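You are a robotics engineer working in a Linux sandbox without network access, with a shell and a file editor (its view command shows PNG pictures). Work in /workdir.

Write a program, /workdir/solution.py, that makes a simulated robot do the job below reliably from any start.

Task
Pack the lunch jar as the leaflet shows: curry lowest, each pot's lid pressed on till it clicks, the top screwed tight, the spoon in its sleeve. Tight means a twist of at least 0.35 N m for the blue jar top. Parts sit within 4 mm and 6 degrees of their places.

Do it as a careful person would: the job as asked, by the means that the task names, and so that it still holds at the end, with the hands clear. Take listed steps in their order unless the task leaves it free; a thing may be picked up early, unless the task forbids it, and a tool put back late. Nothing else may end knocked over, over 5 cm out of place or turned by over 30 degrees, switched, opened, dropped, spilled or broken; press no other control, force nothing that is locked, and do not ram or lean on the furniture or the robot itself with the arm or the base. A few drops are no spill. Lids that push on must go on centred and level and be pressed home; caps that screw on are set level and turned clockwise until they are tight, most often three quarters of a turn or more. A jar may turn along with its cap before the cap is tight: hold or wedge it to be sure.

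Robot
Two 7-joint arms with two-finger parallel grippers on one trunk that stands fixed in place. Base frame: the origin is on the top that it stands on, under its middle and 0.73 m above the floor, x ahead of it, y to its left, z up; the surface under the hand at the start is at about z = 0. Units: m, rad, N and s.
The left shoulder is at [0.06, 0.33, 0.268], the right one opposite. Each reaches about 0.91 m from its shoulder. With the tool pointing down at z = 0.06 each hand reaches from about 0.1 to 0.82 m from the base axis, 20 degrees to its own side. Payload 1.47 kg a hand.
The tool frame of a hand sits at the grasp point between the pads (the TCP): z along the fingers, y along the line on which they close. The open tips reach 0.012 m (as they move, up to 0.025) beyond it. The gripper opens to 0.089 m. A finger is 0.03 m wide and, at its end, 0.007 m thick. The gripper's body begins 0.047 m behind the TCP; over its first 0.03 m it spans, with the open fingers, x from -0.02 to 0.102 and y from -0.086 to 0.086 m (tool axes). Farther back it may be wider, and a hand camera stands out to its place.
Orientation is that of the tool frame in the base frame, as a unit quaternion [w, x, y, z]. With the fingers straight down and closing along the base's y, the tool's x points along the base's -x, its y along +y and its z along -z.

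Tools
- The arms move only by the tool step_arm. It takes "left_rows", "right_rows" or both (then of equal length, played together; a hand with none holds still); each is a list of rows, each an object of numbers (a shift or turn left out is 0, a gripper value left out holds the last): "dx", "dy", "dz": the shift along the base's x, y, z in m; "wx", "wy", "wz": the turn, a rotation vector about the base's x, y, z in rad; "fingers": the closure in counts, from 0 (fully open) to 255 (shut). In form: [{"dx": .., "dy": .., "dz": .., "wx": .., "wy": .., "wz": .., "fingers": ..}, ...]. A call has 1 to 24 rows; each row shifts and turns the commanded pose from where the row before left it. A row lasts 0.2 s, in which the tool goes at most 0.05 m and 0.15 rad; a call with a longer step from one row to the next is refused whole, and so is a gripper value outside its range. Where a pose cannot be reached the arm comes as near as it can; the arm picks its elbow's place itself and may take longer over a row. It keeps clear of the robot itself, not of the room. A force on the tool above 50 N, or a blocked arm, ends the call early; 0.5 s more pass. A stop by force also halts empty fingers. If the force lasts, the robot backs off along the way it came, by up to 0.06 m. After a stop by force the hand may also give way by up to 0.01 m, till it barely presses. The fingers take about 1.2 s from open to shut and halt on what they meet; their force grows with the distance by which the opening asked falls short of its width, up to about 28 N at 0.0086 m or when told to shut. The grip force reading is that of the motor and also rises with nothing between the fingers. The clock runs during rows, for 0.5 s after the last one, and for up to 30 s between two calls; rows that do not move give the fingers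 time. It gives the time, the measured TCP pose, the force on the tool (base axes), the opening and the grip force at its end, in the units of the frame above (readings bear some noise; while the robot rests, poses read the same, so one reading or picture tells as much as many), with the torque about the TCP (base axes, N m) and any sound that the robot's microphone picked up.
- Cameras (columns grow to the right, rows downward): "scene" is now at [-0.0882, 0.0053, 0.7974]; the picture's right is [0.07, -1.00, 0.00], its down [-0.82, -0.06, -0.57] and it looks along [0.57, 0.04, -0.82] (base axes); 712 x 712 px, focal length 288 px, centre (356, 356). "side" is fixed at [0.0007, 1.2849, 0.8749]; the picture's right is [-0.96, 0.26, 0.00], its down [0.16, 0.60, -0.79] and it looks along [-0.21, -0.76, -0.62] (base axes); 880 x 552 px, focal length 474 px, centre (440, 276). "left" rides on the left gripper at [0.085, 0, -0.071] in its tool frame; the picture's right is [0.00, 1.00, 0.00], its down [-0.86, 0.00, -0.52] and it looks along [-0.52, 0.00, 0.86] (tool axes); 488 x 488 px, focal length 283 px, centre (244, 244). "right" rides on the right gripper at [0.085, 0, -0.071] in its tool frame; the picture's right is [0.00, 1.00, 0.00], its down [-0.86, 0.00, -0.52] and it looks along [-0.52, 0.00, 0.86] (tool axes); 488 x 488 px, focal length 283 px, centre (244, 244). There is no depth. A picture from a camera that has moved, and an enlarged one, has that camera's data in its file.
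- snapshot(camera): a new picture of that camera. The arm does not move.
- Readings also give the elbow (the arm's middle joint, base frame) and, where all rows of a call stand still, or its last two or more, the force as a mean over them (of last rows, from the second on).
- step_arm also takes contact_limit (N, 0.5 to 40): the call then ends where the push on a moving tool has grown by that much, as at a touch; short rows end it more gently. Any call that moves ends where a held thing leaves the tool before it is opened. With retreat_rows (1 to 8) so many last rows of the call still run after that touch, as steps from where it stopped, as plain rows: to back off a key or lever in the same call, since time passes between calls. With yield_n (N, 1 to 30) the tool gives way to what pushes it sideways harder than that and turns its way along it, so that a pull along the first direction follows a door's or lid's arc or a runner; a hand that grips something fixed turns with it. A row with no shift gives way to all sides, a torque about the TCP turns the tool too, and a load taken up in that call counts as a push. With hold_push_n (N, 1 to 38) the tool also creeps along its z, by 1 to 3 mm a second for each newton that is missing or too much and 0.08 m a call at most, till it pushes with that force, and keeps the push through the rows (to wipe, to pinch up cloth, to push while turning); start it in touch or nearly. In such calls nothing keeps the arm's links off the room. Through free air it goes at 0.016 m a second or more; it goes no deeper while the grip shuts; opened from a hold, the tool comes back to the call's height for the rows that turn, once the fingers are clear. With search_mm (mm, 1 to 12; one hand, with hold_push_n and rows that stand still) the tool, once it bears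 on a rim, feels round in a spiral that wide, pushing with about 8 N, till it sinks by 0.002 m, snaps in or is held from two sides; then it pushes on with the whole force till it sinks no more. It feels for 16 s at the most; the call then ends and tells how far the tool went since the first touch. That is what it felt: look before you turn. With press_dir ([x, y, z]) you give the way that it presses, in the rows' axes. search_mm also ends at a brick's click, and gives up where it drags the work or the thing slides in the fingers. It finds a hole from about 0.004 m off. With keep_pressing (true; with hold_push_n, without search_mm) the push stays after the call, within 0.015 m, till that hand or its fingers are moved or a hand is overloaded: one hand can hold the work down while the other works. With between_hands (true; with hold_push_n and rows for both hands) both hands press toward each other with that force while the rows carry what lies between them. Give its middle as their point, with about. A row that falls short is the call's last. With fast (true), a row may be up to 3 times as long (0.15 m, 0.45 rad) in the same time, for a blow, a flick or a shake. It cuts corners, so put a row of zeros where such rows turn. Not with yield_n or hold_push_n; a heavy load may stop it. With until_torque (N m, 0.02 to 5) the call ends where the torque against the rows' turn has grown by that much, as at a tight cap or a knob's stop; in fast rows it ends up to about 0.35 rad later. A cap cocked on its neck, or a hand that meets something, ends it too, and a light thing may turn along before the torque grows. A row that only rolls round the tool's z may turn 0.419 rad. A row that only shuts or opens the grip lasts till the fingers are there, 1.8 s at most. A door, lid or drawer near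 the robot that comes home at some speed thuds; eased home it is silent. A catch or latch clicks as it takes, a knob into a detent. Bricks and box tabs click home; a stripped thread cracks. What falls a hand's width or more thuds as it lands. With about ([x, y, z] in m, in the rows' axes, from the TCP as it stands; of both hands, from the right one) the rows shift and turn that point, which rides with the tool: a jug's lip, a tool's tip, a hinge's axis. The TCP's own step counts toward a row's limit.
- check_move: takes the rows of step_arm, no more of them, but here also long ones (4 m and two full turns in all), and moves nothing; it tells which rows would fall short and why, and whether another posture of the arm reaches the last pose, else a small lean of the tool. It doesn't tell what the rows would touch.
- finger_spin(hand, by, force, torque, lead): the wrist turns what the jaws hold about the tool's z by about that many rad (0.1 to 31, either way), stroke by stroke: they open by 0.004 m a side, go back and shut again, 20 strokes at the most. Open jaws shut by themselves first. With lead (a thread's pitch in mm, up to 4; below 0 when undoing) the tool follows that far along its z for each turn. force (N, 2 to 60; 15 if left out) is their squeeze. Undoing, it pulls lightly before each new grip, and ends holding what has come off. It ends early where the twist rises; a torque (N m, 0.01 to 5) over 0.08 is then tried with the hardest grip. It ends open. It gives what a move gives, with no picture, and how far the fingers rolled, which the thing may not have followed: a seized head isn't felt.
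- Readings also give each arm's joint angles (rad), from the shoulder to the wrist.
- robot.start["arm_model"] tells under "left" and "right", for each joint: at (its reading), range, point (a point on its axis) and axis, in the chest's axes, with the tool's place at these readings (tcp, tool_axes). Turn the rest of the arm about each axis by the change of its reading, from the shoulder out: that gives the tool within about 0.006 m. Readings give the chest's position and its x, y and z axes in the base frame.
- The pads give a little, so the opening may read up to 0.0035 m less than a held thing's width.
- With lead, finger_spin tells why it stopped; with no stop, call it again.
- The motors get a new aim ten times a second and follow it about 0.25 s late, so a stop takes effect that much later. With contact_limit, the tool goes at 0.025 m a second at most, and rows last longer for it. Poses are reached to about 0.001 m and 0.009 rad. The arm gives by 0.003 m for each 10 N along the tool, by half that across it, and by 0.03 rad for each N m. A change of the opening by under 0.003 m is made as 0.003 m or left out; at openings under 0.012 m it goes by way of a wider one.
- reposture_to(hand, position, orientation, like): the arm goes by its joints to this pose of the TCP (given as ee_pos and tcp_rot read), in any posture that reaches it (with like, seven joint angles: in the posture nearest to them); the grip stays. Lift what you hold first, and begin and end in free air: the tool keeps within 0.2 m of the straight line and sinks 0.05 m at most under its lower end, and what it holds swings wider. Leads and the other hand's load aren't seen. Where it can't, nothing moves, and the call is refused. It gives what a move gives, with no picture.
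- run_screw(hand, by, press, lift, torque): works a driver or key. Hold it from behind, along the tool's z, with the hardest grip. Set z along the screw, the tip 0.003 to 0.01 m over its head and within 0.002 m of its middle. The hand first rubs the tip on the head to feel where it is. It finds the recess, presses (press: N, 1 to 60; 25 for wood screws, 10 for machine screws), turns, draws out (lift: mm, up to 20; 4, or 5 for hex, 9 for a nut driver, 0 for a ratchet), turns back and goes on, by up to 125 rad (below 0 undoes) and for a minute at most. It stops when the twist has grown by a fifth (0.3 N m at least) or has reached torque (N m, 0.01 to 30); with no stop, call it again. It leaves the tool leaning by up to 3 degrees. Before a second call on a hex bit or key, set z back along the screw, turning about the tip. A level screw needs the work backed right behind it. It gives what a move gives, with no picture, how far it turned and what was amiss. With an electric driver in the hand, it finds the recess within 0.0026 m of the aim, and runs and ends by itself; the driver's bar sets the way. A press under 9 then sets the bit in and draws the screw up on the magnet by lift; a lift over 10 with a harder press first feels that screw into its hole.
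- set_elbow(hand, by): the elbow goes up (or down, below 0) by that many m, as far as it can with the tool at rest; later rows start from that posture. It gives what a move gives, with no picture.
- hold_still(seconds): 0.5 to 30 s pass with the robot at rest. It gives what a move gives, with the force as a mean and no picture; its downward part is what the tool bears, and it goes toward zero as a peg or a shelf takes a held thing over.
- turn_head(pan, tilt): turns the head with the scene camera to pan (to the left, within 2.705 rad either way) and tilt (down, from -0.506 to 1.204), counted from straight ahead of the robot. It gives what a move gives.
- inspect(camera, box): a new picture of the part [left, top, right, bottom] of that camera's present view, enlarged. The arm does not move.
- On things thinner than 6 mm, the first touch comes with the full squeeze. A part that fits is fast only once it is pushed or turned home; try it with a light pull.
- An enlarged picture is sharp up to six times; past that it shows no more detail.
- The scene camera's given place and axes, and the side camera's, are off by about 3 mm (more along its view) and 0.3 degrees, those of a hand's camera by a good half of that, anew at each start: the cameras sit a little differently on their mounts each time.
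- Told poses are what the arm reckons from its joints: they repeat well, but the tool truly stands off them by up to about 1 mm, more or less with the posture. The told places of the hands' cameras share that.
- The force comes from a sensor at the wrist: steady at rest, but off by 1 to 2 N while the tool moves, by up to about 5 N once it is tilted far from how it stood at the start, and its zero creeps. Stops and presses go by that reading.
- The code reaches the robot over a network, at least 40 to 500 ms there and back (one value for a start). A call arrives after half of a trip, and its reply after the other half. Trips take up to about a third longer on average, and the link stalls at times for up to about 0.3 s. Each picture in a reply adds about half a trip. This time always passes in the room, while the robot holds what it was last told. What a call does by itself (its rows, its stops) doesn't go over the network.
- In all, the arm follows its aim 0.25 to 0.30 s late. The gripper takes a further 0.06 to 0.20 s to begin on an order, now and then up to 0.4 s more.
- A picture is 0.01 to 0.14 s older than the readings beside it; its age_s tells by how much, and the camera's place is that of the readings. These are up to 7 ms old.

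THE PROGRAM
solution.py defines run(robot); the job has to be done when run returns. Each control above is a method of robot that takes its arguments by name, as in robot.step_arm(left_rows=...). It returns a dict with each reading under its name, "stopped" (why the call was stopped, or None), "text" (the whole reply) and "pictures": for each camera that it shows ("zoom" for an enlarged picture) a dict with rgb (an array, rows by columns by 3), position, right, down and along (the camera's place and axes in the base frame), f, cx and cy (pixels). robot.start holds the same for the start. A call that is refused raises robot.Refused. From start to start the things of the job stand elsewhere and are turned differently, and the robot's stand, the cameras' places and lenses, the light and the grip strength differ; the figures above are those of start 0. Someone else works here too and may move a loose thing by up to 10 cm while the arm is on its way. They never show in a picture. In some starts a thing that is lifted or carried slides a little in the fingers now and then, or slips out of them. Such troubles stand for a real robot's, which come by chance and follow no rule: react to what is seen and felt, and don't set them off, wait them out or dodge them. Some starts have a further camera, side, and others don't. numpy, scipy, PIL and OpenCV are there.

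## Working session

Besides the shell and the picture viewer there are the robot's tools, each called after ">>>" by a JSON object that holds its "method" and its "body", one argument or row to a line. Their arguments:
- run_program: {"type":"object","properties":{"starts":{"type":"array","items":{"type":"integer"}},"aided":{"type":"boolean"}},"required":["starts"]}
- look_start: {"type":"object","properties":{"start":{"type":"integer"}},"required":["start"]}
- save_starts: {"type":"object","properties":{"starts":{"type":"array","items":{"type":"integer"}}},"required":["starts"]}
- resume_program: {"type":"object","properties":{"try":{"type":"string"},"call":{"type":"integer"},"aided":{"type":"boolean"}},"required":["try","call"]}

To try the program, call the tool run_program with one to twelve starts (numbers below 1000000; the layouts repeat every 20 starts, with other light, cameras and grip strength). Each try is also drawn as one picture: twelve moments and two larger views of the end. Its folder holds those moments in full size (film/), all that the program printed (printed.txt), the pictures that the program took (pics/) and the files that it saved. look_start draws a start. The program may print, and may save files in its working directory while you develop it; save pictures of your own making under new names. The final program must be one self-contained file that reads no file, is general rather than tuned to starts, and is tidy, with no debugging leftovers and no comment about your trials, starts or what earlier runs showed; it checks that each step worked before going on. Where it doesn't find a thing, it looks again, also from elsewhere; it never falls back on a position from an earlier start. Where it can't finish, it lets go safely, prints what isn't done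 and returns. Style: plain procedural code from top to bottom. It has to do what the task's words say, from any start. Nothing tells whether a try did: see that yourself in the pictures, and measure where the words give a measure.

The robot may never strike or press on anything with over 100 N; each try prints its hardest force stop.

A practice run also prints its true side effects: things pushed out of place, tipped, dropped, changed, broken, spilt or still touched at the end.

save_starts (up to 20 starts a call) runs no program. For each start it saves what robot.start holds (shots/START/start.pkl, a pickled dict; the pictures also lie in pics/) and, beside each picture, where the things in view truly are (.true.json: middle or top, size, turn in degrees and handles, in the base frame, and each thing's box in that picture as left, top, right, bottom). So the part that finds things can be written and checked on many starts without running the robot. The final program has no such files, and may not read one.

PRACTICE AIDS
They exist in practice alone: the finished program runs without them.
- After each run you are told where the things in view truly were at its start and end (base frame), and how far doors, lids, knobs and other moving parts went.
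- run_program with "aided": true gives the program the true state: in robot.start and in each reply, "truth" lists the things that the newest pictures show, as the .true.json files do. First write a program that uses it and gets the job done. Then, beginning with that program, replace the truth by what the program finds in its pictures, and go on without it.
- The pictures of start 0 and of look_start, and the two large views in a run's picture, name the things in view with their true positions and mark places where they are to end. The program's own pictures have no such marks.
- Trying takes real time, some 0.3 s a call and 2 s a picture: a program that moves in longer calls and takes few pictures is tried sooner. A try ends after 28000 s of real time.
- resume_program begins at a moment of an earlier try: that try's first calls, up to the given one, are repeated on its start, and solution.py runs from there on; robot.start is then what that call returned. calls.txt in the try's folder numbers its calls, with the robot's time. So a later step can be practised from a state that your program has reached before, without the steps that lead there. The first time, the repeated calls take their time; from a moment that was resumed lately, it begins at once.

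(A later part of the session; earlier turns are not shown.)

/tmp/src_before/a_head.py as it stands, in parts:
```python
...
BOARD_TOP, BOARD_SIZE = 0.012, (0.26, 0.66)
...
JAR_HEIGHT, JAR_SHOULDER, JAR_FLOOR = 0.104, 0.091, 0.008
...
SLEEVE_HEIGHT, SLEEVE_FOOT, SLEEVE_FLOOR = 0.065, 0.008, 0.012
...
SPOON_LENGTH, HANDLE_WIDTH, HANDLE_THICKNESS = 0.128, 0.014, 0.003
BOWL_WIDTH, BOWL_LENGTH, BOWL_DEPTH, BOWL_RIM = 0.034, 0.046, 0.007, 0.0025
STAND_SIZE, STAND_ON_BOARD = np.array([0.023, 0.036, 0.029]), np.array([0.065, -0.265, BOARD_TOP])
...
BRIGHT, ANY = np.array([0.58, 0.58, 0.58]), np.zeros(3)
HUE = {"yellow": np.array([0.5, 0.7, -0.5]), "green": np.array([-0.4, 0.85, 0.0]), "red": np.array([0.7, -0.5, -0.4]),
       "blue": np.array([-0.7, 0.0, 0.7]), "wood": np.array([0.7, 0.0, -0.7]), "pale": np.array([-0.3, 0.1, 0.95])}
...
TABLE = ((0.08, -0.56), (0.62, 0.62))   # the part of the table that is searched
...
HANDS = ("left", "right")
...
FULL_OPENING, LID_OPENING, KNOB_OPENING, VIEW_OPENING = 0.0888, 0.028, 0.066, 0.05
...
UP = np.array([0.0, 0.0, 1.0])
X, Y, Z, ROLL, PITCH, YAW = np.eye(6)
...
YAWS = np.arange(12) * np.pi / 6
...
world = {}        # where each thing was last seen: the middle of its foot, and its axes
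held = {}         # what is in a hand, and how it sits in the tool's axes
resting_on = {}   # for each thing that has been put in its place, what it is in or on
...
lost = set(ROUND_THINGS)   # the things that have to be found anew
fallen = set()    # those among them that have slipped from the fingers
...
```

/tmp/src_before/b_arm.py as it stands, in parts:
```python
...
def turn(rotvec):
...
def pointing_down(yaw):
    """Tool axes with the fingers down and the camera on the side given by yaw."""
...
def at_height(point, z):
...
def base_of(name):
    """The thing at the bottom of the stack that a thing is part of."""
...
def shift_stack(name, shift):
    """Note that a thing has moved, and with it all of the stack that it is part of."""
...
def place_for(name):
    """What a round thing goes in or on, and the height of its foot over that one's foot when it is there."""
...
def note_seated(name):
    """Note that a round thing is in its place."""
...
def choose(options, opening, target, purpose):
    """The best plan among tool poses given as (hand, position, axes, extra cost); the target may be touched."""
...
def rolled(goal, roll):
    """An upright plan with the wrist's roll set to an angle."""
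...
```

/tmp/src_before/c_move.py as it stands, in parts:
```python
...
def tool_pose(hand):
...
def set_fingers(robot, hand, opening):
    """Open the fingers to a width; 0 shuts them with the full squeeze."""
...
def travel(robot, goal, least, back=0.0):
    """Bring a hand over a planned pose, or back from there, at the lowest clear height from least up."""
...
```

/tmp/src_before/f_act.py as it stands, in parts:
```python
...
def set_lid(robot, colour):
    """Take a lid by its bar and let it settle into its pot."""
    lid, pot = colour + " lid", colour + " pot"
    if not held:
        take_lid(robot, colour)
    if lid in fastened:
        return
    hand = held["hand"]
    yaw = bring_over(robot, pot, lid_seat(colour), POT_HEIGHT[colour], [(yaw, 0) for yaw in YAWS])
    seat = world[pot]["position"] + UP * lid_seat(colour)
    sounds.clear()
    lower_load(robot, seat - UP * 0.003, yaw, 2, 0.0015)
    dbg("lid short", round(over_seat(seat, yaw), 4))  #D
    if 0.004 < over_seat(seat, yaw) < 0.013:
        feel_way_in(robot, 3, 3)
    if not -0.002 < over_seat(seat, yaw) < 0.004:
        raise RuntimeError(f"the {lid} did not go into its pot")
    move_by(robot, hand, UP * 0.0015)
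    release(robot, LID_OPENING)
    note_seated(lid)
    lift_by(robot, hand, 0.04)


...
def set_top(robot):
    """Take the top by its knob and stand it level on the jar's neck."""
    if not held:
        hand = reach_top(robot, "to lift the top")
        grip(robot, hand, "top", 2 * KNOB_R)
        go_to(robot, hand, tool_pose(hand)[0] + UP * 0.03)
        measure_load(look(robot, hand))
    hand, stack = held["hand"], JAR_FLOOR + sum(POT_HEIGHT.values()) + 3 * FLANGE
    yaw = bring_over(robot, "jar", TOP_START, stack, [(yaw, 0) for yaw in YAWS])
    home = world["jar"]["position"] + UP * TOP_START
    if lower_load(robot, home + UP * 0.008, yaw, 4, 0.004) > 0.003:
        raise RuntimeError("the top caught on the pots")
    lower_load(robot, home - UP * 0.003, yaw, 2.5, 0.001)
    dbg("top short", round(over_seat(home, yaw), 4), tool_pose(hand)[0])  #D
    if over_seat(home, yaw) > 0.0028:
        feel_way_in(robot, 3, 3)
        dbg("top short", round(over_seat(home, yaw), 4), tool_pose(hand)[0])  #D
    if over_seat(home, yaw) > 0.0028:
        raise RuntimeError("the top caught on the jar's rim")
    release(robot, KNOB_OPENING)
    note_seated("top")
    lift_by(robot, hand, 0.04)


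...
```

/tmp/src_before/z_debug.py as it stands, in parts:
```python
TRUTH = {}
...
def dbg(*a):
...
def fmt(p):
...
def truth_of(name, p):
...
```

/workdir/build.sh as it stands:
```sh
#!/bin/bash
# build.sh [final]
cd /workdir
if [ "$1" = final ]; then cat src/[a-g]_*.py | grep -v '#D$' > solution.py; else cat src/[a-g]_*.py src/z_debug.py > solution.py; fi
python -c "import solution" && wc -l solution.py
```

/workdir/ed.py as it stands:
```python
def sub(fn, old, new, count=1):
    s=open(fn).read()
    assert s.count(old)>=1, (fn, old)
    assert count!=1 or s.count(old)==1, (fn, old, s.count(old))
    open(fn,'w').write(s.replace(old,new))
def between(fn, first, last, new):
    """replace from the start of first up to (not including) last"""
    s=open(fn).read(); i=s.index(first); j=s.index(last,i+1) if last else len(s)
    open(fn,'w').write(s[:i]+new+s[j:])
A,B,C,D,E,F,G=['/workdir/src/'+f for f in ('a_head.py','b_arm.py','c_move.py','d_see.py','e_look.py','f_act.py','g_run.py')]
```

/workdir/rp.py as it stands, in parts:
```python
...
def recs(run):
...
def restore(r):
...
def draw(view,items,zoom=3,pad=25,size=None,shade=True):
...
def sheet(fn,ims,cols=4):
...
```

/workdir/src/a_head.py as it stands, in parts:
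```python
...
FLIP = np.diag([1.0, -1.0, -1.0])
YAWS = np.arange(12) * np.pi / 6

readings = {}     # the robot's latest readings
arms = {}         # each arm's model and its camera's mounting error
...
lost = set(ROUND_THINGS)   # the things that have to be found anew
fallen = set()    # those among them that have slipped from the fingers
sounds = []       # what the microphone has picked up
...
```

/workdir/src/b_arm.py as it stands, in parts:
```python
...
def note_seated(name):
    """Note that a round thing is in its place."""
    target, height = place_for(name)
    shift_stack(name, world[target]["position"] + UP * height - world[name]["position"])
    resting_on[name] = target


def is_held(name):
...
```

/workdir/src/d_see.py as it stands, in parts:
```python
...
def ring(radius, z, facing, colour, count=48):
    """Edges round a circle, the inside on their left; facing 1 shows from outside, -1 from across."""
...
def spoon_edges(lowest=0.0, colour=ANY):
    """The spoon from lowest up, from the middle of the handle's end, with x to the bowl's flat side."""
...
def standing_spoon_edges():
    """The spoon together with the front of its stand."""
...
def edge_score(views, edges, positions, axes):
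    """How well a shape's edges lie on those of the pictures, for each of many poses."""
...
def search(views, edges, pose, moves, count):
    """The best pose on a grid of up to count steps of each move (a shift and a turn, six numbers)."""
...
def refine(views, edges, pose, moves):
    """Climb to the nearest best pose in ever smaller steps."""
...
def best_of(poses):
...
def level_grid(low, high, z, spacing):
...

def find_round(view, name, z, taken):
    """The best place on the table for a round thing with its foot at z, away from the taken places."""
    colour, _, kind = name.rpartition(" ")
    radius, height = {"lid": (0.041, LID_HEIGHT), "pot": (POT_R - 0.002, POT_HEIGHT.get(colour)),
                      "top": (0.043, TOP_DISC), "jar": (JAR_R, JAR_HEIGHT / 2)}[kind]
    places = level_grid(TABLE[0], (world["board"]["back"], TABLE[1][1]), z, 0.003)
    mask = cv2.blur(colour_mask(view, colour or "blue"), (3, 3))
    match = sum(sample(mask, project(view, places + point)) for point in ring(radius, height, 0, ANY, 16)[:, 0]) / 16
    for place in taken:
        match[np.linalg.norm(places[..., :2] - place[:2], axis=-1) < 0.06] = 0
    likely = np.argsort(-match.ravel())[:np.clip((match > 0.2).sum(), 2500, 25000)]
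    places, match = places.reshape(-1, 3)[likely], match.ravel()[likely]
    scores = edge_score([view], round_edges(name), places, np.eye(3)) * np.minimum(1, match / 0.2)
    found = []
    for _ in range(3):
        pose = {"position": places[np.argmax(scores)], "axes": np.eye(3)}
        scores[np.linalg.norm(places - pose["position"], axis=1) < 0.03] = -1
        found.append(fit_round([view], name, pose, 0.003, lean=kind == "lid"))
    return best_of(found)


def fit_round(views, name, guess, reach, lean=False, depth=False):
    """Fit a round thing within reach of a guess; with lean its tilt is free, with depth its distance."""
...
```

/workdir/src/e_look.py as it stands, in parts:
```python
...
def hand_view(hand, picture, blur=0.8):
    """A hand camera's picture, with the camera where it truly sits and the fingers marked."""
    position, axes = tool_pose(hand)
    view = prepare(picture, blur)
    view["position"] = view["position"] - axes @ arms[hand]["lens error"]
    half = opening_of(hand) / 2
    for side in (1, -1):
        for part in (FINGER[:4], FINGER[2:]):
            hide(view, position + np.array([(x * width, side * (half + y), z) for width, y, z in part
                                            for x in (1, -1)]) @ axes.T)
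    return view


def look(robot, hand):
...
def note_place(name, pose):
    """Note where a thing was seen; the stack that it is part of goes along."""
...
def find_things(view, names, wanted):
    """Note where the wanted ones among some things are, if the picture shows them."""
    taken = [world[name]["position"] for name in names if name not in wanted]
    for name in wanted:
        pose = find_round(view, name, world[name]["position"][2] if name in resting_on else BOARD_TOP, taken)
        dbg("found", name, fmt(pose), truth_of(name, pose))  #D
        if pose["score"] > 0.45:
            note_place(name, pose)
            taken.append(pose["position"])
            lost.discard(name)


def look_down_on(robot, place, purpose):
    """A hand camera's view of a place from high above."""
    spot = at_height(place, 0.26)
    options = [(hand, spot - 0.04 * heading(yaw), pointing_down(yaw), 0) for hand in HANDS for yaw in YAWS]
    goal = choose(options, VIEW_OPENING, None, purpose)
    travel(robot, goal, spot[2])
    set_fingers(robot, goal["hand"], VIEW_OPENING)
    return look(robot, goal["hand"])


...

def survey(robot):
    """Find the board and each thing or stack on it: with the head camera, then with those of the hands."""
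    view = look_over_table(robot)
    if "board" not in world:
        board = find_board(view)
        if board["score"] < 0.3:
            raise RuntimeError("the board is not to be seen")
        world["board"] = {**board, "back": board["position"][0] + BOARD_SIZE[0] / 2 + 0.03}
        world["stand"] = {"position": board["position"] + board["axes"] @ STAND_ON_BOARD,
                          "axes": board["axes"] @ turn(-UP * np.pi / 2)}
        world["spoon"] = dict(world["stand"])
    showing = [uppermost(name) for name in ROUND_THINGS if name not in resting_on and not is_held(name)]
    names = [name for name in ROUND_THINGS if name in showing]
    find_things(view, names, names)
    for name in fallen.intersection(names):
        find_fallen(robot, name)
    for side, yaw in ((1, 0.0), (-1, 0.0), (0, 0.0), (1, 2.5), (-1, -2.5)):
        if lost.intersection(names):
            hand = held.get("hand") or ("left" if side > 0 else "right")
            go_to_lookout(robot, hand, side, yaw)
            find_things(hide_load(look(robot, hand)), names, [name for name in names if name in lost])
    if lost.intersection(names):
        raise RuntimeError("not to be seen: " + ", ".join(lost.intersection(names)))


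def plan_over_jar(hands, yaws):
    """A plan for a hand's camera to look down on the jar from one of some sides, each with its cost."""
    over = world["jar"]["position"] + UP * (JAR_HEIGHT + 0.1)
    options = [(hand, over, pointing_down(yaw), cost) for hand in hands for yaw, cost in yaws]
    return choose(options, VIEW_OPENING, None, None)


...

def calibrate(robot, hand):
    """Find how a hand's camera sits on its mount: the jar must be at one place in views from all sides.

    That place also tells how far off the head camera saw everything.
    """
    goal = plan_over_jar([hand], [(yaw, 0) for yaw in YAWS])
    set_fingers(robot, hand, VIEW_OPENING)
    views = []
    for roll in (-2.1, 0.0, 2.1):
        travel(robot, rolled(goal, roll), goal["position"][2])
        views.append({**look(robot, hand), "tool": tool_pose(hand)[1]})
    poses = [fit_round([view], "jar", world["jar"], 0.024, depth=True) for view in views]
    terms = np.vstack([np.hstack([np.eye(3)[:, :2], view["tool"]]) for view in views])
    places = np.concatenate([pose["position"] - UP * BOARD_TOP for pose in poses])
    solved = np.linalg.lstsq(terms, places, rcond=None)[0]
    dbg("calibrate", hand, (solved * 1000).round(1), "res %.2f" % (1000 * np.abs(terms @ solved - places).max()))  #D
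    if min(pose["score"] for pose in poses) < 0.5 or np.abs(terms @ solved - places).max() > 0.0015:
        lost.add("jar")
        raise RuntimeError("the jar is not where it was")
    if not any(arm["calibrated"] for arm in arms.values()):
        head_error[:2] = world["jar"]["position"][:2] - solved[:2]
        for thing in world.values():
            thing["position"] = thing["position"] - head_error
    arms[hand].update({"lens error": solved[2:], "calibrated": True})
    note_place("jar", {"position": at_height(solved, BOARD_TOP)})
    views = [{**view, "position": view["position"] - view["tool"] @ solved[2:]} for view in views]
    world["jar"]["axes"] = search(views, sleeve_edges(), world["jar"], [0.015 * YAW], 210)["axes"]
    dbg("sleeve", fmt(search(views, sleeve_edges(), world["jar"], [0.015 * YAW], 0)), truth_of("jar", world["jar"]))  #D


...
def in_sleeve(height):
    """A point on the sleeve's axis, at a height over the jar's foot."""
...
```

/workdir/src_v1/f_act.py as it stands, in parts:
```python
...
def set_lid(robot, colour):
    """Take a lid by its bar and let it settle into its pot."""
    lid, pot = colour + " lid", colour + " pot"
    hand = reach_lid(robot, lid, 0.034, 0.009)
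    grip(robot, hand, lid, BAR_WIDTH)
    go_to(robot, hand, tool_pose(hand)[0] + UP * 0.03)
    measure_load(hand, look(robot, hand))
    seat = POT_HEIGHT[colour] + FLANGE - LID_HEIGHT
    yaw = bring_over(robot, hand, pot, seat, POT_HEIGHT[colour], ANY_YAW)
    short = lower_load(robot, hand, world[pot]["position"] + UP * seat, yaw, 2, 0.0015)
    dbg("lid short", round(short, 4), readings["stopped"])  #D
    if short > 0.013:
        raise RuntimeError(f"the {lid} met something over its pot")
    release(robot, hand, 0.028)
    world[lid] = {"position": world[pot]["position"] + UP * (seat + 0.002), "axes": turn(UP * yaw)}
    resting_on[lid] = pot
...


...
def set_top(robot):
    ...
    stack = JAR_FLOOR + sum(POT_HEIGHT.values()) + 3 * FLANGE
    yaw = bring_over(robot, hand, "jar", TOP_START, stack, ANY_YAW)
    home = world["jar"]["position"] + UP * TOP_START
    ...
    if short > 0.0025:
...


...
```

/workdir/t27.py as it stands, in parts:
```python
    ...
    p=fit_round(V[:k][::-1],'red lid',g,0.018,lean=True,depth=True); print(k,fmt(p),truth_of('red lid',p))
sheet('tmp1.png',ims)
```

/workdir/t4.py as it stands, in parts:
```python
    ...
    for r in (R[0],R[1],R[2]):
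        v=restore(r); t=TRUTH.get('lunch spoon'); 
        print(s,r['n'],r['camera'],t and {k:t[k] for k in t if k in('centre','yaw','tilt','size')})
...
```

```bash
cd /workdir && cat > /tmp/e4.py <<'EOF'
from ed import *
sub(D, '''def find_round(view, name, z, taken):
    """The best place on the table for a round thing with its foot at z, away from the taken places."""''',
'''def find_round(view, name, area, z, taken=()):
    """The best place in an area for a round thing with its foot at z, away from the taken places."""''')
sub(D, '''level_grid(TABLE[0], (world["board"]["back"], TABLE[1][1]), z, 0.003)''', '''level_grid(*area, z, 0.003)''')
sub(E, '''    taken = [world[name]["position"] for name in names if name not in wanted]
    for name in wanted:
        pose = find_round(view, name, world[name]["position"][2] if name in resting_on else BOARD_TOP, taken)
''', '''    area = TABLE[0], (world["board"]["back"], TABLE[1][1])
    taken = [world[name]["position"] for name in names if name not in wanted]
    for name in wanted:
        pose = find_round(view, name, area, world[name]["position"][2] if name in resting_on else BOARD_TOP, taken)
''')
between(E, 'def look_down_on(', 'def survey(', '''def plan_look(place, hands=HANDS, yaws=ANY_YAW):
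    """A plan for a hand to hover at a place with its camera on one of some sides, each with its cost."""
    options = [(hand, place, pointing_down(yaw), cost) for hand in hands for yaw, cost in yaws]
    return choose(options, VIEW_OPENING, None, None)


def look_round(robot, goal, rolls):
    """Views from a planned pose with the wrist rolled to several angles, each with the tool's axes."""
    hand, views = goal["hand"], []
    set_fingers(robot, hand, VIEW_OPENING)
    for roll in rolls:
        travel(robot, rolled(goal, roll), goal["position"][2])
        views.append({**look(robot, hand), "tool": tool_pose(hand)[1]})
    return views


def find_fallen(robot, name):
    """Measure how a fallen thing lies: it may be on another, and a pot may be in the jar."""
    spot, base = world[name]["position"], base_of(name)
    views = look_round(robot, plan_look(at_height(spot, 0.27)), (-1.3, 1.3))
    poses = [find_round(views[0], name, (spot - 0.07, spot + 0.07), z) for z in np.arange(0, 0.17, 0.012)]
    pose = best_of(fit_round(views, name, pose, 0.003, lean=True, depth=True) for pose in poses)
    dbg("fallen", name, fmt(pose), truth_of(name, pose))  #D
    if pose["score"] > 0.45:
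        shift_stack(name, pose["position"] - spot)
        note_place(name, pose)
        lost.discard(name)
        home = world["jar"]["position"] + UP * place_for(base)[1]
        if base.endswith("pot") and np.linalg.norm(world[base]["position"] - home) < 0.012:
            note_seated(base)


''')
between(E, 'def plan_over_jar(', 'def calibrate(', '''def over_jar():
    return world["jar"]["position"] + UP * (JAR_HEIGHT + 0.1)


def look_at_jar(robot, yaw):
    """A view of the jar from above, from about the side given by yaw."""
    goal = plan_look(over_jar(), HANDS, [(yaw + off, 10 * abs(off)) for off in (0.0, -0.3, 0.3)])
    travel(robot, goal, goal["position"][2])
    set_fingers(robot, goal["hand"], VIEW_OPENING)
    return look(robot, goal["hand"])


''')
between(E, '    goal = plan_over_jar([hand]', '    poses = [fit_round([view], "jar"', '''    views = look_round(robot, plan_look(over_jar(), [hand]), (-2.1, 0.0, 2.1))
''')
sub(A, '''YAWS = np.arange(12) * np.pi / 6
''', '''YAWS = np.arange(12) * np.pi / 6
ANY_YAW = [(yaw, 0) for yaw in YAWS]   # yaws to choose from, each with its cost
''')
sub(A, '''those among them that have slipped from the fingers''', '''the things that have slipped from the fingers and not been taken again''')
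sub(F, '''POT_HEIGHT[colour], [(yaw, 0) for yaw in YAWS])''', '''POT_HEIGHT[colour], ANY_YAW)''')
sub(F, '''stack, [(yaw, 0) for yaw in YAWS])''', '''stack, ANY_YAW)''')
sub(F, '''    position, axes = tool_pose(hand)
    held.update(hand=hand''', '''    position, axes = tool_pose(hand)
    fallen.discard(name)
    held.update(hand=hand''')
sub(B, '''    resting_on[name] = target
''', '''    resting_on[name] = target
    fallen.clear()
''')
EOF
python /tmp/e4.py && ./build.sh && grep -n "spoon\|sleeve" runs/040_start162/log.txt | cut -c1-170; sed -n 372,382p runs/040_start162/calls.txt
```

```text
1423 solution.py
13:15 27s sleeve [0.315  0.0507 0.012 ] yaw -90.2 tilt 0.0 score 0.57 | err [-0.   0.7 -0. ] true yaw -90 tilt 0
16:24 42s sleeve [0.3151 0.0508 0.012 ] yaw -90.2 tilt 0.0 score 0.52 | err [ 0.1  0.8 -0. ] true yaw -90 tilt 0
215:365 624s sleeve [0.315  0.0523 0.012 ] yaw -91.8 tilt 0.0 score 0.49 | err [-0.2  0.3 -0. ] true yaw -92 tilt 0
216:365 624s plan to see the spoon right 0.7 [ 0.31 -0.18  0.    2.54  0.    0.78  1.58] tilt 0
217:370 634s spoon [ 0.4155 -0.2145  0.012 ] yaw -89.8 tilt 0.0 score 0.44 | err [0.5 0.5 0. ] true yaw -90 tilt 0
218:371 635s plan to lift the spoon right 0.2 [ 0.31 -0.17  0.    2.53  0.    0.78  0.31] tilt 0
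219:376 645s plan to place the spoon right 0.2 [ 0.9  -0.12  0.    2.36  0.    0.91  0.94] tilt 0
221:378 649s TROUBLE the spoon slipped from the fingers
224:385 656s sleeve [0.313  0.0524 0.012 ] yaw -89.8 tilt 0.0 score 0.56 | err [-2.2  0.4 -0. ] true yaw -92 tilt 0
225:385 656s plan to see the spoon left 1.9 [ 0.99  0.72  0.    1.3   0.    1.13 -0.87] tilt 0
226:388 660s spoon [ 0.4153 -0.2143  0.012 ] yaw -89.8 tilt 0.0 score 0.17 | err [ 111.3 -175.3   61. ] true yaw -35 tilt 89
227:388 660s TROUBLE the spoon is not in its stand
230:397 669s sleeve [0.3129 0.0525 0.012 ] yaw -90.1 tilt 0.0 score 0.53 | err [-2.3  0.5 -0. ] true yaw -92 tilt 0
231:397 669s plan to see the spoon right 2.0 [ 0.31 -0.17  0.    2.53  0.    0.78  1.88] tilt 0
232:402 678s spoon [ 0.4154 -0.2146  0.012 ] yaw -89.8 tilt 0.0 score 0.20 | err [ 111.4 -175.6   61. ] true yaw -35 tilt 89
233:403 680s plan to lift the spoon right 2.3 [ 0.71 -0.19 -0.4   2.53 -0.1   0.78 -2.75] tilt 0
234:407 691s TROUBLE the fingers did not close on the spoon
372 634.1 s snapshot
373 635.4 s step_arm
374 636.3 s step_arm
375 638.6 s reposture_to
376 641.8 s step_arm
377 643.2 s step_arm
378 645.4 s step_arm
379 647.6 s step_arm
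380 649.1 s reposture_to
381 651.7 s reposture_to
382 652.7 s turn_head
```

```bash
cd /workdir && python - <<'EOF'
from ed import *
sub(B, '''    resting_on[name] = target
    fallen.clear()
''', '''    resting_on[name] = target
''')
sub(E, '''            note_seated(base)
''', '''            note_seated(base)
            fallen.discard(name)
''')
import rp; rp.dbg=lambda *a:None
from rp import *
R=recs('040_start162'); ims=[]
for r in R:
    if r['n']>378 and r['n']<399:
        v=restore(r); print(r['n'],r['camera'],TRUTH.get('lunch spoon'))
        if 'lunch spoon' in TRUTH and len(ims)<4 and r['pic']['f']!=R[0]['pic']['f']:
            c=np.array(TRUTH['lunch spoon']['centre'])
            ims.append(draw(v,[(ring(.075,0,0,ANY,4),{'position':c,'axes':np.eye(3)})],size=450,shade=False))
sheet('tmp1.png',ims)
EOF
```

```text
381 scene {'name': 'lunch spoon', 'centre': [0.304, -0.038, 0.015], 'size': [0.007, 0.034, 0.128], 'yaw': -35.0, 'tilt': 89, 'foot_top_z': [0.01, 0.02]}
382 scene {'name': 'lunch spoon', 'centre': [0.304, -0.038, 0.015], 'size': [0.007, 0.034, 0.128], 'yaw': -35.0, 'tilt': 89, 'foot_top_z': [0.01, 0.02]}
385 left {'name': 'lunch spoon', 'centre': [0.304, -0.038, 0.015], 'size': [0.007, 0.034, 0.128], 'yaw': -35.0, 'tilt': 89, 'foot_top_z': [0.01, 0.02]}
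388 left {'name': 'lunch spoon', 'centre': [0.304, -0.038, 0.015], 'size': [0.007, 0.034, 0.128], 'yaw': -35.0, 'tilt': 89, 'foot_top_z': [0.01, 0.02]}
393 scene {'name': 'lunch spoon', 'centre': [0.304, -0.038, 0.015], 'size': [0.007, 0.034, 0.128], 'yaw': -35.0, 'tilt': 89, 'foot_top_z': [0.01, 0.02]}
394 scene {'name': 'lunch spoon', 'centre': [0.304, -0.038, 0.015], 'size': [0.007, 0.034, 0.128], 'yaw': -35.0, 'tilt': 89, 'foot_top_z': [0.01, 0.02]}
397 left {'name': 'lunch spoon', 'centre': [0.304, -0.038, 0.015], 'size': [0.007, 0.034, 0.128], 'yaw': -35.0, 'tilt': 89, 'foot_top_z': [0.01, 0.02]}
```

View /workdir/tmp1.png

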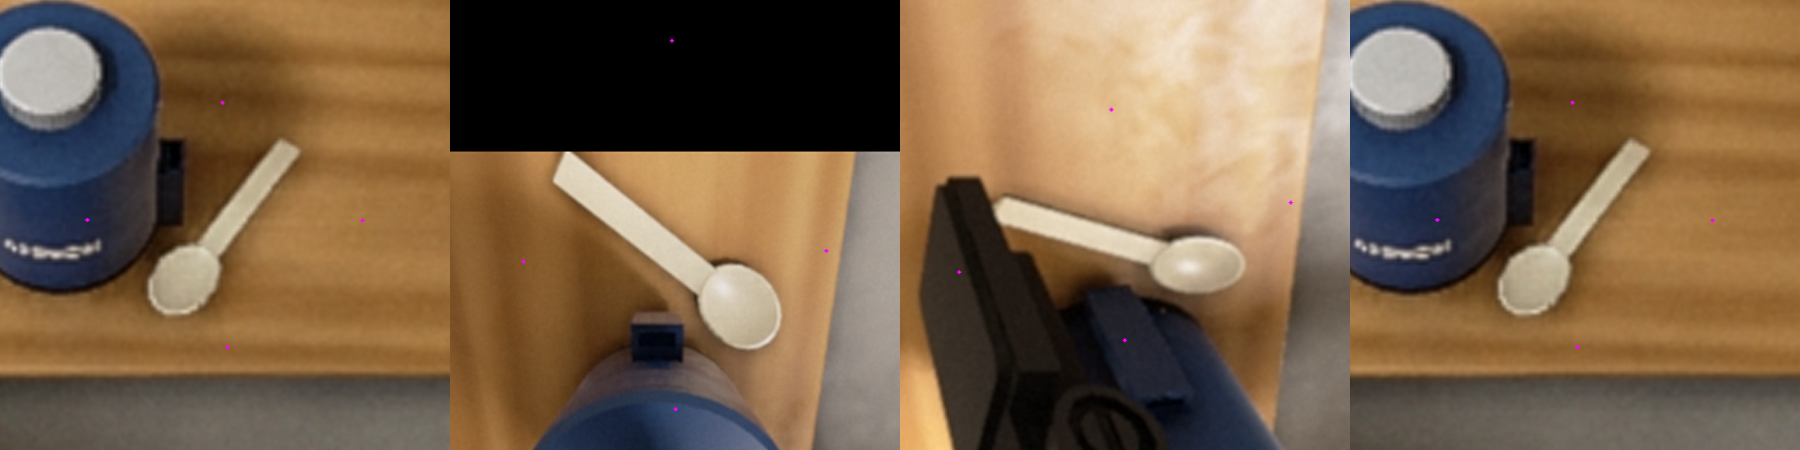

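```bash
cd /workdir && cat > t29.py <<'EOF'
import rp,re,sys; rp.dbg=lambda *a:None
from rp import *
import glob
def standing(view):
    s = search([view], standing_spoon_edges(), world["spoon"], [0.001 * X, 0.001 * Y], 15)
    s = refine([view], standing_spoon_edges(), s, [0.001 * X, 0.001 * Y])
    return s['score'], search([view], spoon_edges(STAND_SIZE[2],HUE['pale']), s, [X], 0)['score']
def sheathed(view):
    edges = spoon_edges(SLEEVE_HEIGHT - SLEEVE_FLOOR, BRIGHT)
    pose = {"position": in_sleeve(SLEEVE_FLOOR), "axes": world["jar"]["axes"]}
    pose = search([view], edges, pose, [0.001 * X, 0.001 * Y], 6)
    return refine([view], edges, pose, [0.001 * X, 0.001 * Y, 0.01 * ROLL, 0.01 * PITCH])['score']
A=[];E=[];S=[]
for run in sorted(glob.glob('runs/03[489]_*'))+sorted(glob.glob('runs/040_*')):
    run=run[5:]; L={}
    for l in open(f'runs/{run}/log.txt'):
        m=re.match(r'(\d+) \S+ (spoon|EMPTY|sleeve) ?',l)
        if m: L[int(m[1])]=m[2]
    for r in recs(run):
        if r['n'] in L:
            v=restore(r); t=TRUTH.get('lunch spoon')
            if L[r['n']]=='sleeve':
                if 'top' in fastened: S.append(round(sheathed(v),2))
            else:
                (A if t and t['tilt']<8 else E).append((run[-3:],t and t['tilt'],*np.round(standing(v),2).tolist()))
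print(sorted(a[3] for a in A)); print(E); print(sorted(S))
EOF
python t29.py
```

```text
[0.28, 0.29, 0.32, 0.34, 0.35, 0.36, 0.36, 0.36, 0.37, 0.37, 0.38, 0.38, 0.38, 0.38, 0.39, 0.39, 0.4, 0.4, 0.4, 0.41, 0.42, 0.44, 0.44, 0.45, 0.47, 0.47, 0.47, 0.48, 0.49, 0.57, 0.59, 0.6, 0.67, 0.74, 0.75, 0.8]
[('153', 23, 0.19, 0.1), ('154', 89, 0.17, 0.01), ('156', 89, 0.23, 0.06), ('157', 89, 0.19, 0.21), ('158', 89, 0.16, 0.0), ('162', 89, 0.17, 0.01), ('162', 89, 0.2, 0.05)]
[0.11, 0.15, 0.16, 0.16, 0.16, 0.17, 0.17, 0.17, 0.18, 0.18, 0.18, 0.18, 0.18, 0.18, 0.19, 0.19, 0.2, 0.2, 0.2, 0.21, 0.21, 0.22, 0.23, 0.24, 0.24, 0.24, 0.25, 0.25, 0.25, 0.25, 0.26, 0.27, 0.27, 0.35, 0.39, 0.4, 0.45, 0.46]
```

```bash
cd /workdir && cat > t30.py <<'EOF'
import rp,re,sys; rp.dbg=lambda *a:None
from rp import *
def lying(yaw, flat_side_up=1):
    """Axes of the spoon when it lies level with its bowl toward yaw."""
    return turn(UP * yaw) @ np.array([[0, 0, 1], [0, -flat_side_up, 0], [flat_side_up, 0, 0]], float)
def fit_lying(views, spot, reach):
    edges, middle = spoon_edges(0.0, HUE["pale"]), UP * (SPOON_LENGTH - BOWL_LENGTH / 2)
    edges[:, 0] -= middle
    bowl = edges[edges[:, 0, 2] > -BOWL_LENGTH / 2]
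    places = level_grid(spot - reach, spot + reach, BOARD_TOP, 0.003).reshape(-1, 3)
    rough = np.max([edge_score(views, bowl, places, lying(yaw)) for yaw in YAWS[:6]], 0)
    poses = [search(views, edges, {"position": place, "axes": lying(0.0)}, [0.03 * YAW], 105) for place in places[np.argsort(-rough)[:200]]]
    pose = refine(views, edges, best_of(poses), [0.001 * X, 0.001 * Y, 0.01 * YAW])
    return {**pose, "position": pose["position"] - pose["axes"] @ middle}
for run in ['039_start154','039_start156','039_start157','039_start158','039_start153','039_start152','040_start162']:
    R=recs(run); V=[]
    for r in (R[-5:] if run<'04' else [r for r in R if r['n'] in (382,385,388)]):
        v=restore(r); t=TRUTH.get('lunch spoon')
        if not t: continue
        t0=time.process_time()
        p=fit_lying([v],np.array(t['centre'])+[.04,.05,0],0.2)
        print(run,r['n'],r['camera'],'%.2f'%p['score'],truth_of('spoon',p),'dir %.0f'%np.degrees(np.arctan2(p['axes'][1,2],p['axes'][0,2])),'%.1fs'%(time.process_time()-t0))
EOF
python t30.py
```

```text
039_start154 275 scene 1.13 | err [ 2.5  3.2 -4. ] true yaw -73 tilt 89 dir 106 1.5s
039_start154 278 right 0.91 | err [ 0.8  3.2 -4. ] true yaw -73 tilt 89 dir 107 1.5s
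039_start154 281 right 1.00 | err [ 0.7  1.5 -4. ] true yaw -73 tilt 89 dir 107 1.5s
039_start154 283 right 1.06 | err [-0.1 -0.4 -4. ] true yaw -73 tilt 89 dir 107 1.5s
039_start154 285 right 1.02 | err [ 2.3  1.3 -4. ] true yaw -73 tilt 89 dir 107 1.5s
039_start156 263 scene 1.14 | err [ 5.4 -0.9 -4. ] true yaw -95 tilt 89 dir 84 1.5s
039_start156 266 left 0.87 | err [ 0.4  6.3 -4. ] true yaw -95 tilt 89 dir 85 1.6s
039_start156 270 right 0.94 | err [ 0.4  1.9 -4. ] true yaw -95 tilt 89 dir 85 1.5s
039_start156 272 right 1.02 | err [ 0.1 -0.1 -4. ] true yaw -95 tilt 89 dir 85 1.6s
039_start156 274 right 0.97 | err [ 3.   2.3 -4. ] true yaw -95 tilt 89 dir 85 1.6s
039_start157 335 scene 1.14 | err [ 0.8  5.1 -4. ] true yaw -56 tilt 89 dir 123 1.4s
039_start157 338 right 0.43 | err [174.7  76.5  -4. ] true yaw -56 tilt 89 dir 131 1.5s
039_start157 341 right 1.06 | err [-0.1  0.4 -4. ] true yaw -56 tilt 89 dir 124 1.5s
039_start157 343 right 1.09 | err [ 0.5 -2.  -4. ] true yaw -56 tilt 89 dir 125 1.5s
039_start157 345 right 1.08 | err [-0.9  2.6 -4. ] true yaw -56 tilt 89 dir 124 1.5s
039_start158 299 scene 1.09 | err [-7.2 -4.7 -4. ] true yaw -88 tilt 89 dir -90 1.5s
039_start158 302 right 0.98 | err [ 0.  -0.4 -4. ] true yaw -88 tilt 89 dir -88 1.5s
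039_start158 305 right 1.04 | err [ 0.2  0.2 -4. ] true yaw -88 tilt 89 dir -88 1.6s
039_start158 307 right 0.45 | err [-0.   1.3 -4. ] true yaw -88 tilt 89 dir 89 1.5s
039_start158 309 right 1.03 | err [-0.1  1.1 -4. ] true yaw -88 tilt 89 dir -89 1.6s
039_start153 275 scene 0.45 | err [-29.1  73.8 -85. ] true yaw -90 tilt 23 dir -93 1.5s
039_start153 278 left 0.53 | err [228.9 -53.3 -85. ] true yaw -90 tilt 23 dir -179 1.5s
039_start153 282 right 0.48 | err [ 20.4 -58.9 -85. ] true yaw -90 tilt 23 dir -174 1.6s
039_start153 284 right 0.43 | err [ 55.7 -27.8 -85. ] true yaw -90 tilt 23 dir 153 1.6s
039_start153 286 right 0.45 | err [221.5 213.1 -85. ] true yaw -90 tilt 23 dir -167 1.6s
039_start152 278 scene 0.45 | err [-53.1 137.6 -65. ] true yaw -90 tilt 3 dir 86 1.5s
039_start152 281 right 0.47 | err [ 202.9 -100.4  -65. ] true yaw -90 tilt 3 dir 148 1.5s
039_start152 284 right 0.38 | err [ 26.5 -27.6 -65. ] true yaw -90 tilt 3 dir 156 1.5s
039_start152 286 right 0.41 | err [ 23.9 -62.6 -65. ] true yaw -90 tilt 3 dir 127 1.5s
039_start152 288 right 0.39 | err [ 215.4 -112.5  -65. ] true yaw -90 tilt 3 dir 89 1.4s
040_start162 382 scene 1.11 | err [-2.6 -0.8 -4. ] true yaw -35 tilt 89 dir 144 1.5s
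040_start162 385 left 0.91 | err [-0.9  0.5 -4. ] true yaw -35 tilt 89 dir 145 1.5s
040_start162 388 left 0.90 | err [-3.6  6.5 -4. ] true yaw -35 tilt 89 dir 144 1.5s
```

```bash
cd /workdir && cat > t31.py <<'EOF'
exec(open('t30.py').read().split('for run in')[0])
ims=[]
for run in ['039_start154','039_start156','039_start157','039_start158','040_start162']:
    R=recs(run); V=[]
    for r in (R[-4:] if run<'04' else [r for r in R if r['n'] in (385,388)]):
        v=restore(r); t=TRUTH.get('lunch spoon')
        if t:
            p=fit_lying([v],np.array(t['centre']),0.1)
            if p['score']>.7: V.append(v); best=p
    ims.append(draw(V[0],[(spoon_edges()[::20],best)],size=360,shade=False,pad=15))
    ims.append(draw(V[-1],[(spoon_edges()[::20],best)],size=360,shade=False,pad=15))
    for flip in (1,-1):
        e=spoon_edges(0.0,HUE['pale']); e[np.isclose(e[:,0,0],.0015),0,0]=0
        p={'position':best['position']+UP*.003,'axes':best['axes']@np.diag([flip,flip,1])}
        pitch=np.append(ANY,p['axes'][:,1])
        p=refine(V,e,p,[0.001*X,0.001*Y,0.002*Z,0.01*YAW,0.02*pitch])
        print(run,len(V),flip,'%.3f'%p['score'],p['position'],'slope %.1f'%np.degrees(p['axes'][2,2]),'rim z %.4f'%(p['position']+p['axes']@[.0025,0,.105])[2],t['foot_top_z'])
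sheet('tmp1.png',ims,cols=4)
EOF
python t31.py
```

```text
039_start154 4 1 1.109 [ 0.3593 -0.2412  0.0167] slope 0.5 rim z 0.0200 [0.01, 0.02]
039_start154 4 -1 0.135 [ 0.3592 -0.2415  0.0173] slope 2.1 rim z 0.0187 [0.01, 0.02]
039_start156 4 1 1.087 [ 0.4167 -0.1826  0.016 ] slope 1.0 rim z 0.0204 [0.01, 0.02]
039_start156 4 -1 0.124 [ 0.4199 -0.1827  0.0147] slope 2.1 rim z 0.0161 [0.01, 0.02]
039_start157 3 1 1.081 [ 0.3374 -0.1648  0.0168] slope 0.1 rim z 0.0195 [0.01, 0.02]
039_start157 3 -1 0.165 [ 0.3378 -0.1658  0.0152] slope 3.4 rim z 0.0190 [0.01, 0.02]
039_start158 3 1 1.063 [ 0.3368 -0.258   0.0163] slope -2.9 rim z 0.0134 [0.011, 0.02]
039_start158 3 -1 0.138 [ 0.3368 -0.2582  0.016 ] slope -0.5 rim z 0.0127 [0.011, 0.02]
040_start162 2 1 1.074 [ 0.3561 -0.0748  0.0168] slope 0.4 rim z 0.0200 [0.01, 0.02]
040_start162 2 -1 0.110 [ 0.3547 -0.0687  0.0097] slope 4.3 rim z 0.0151 [0.01, 0.02]
```

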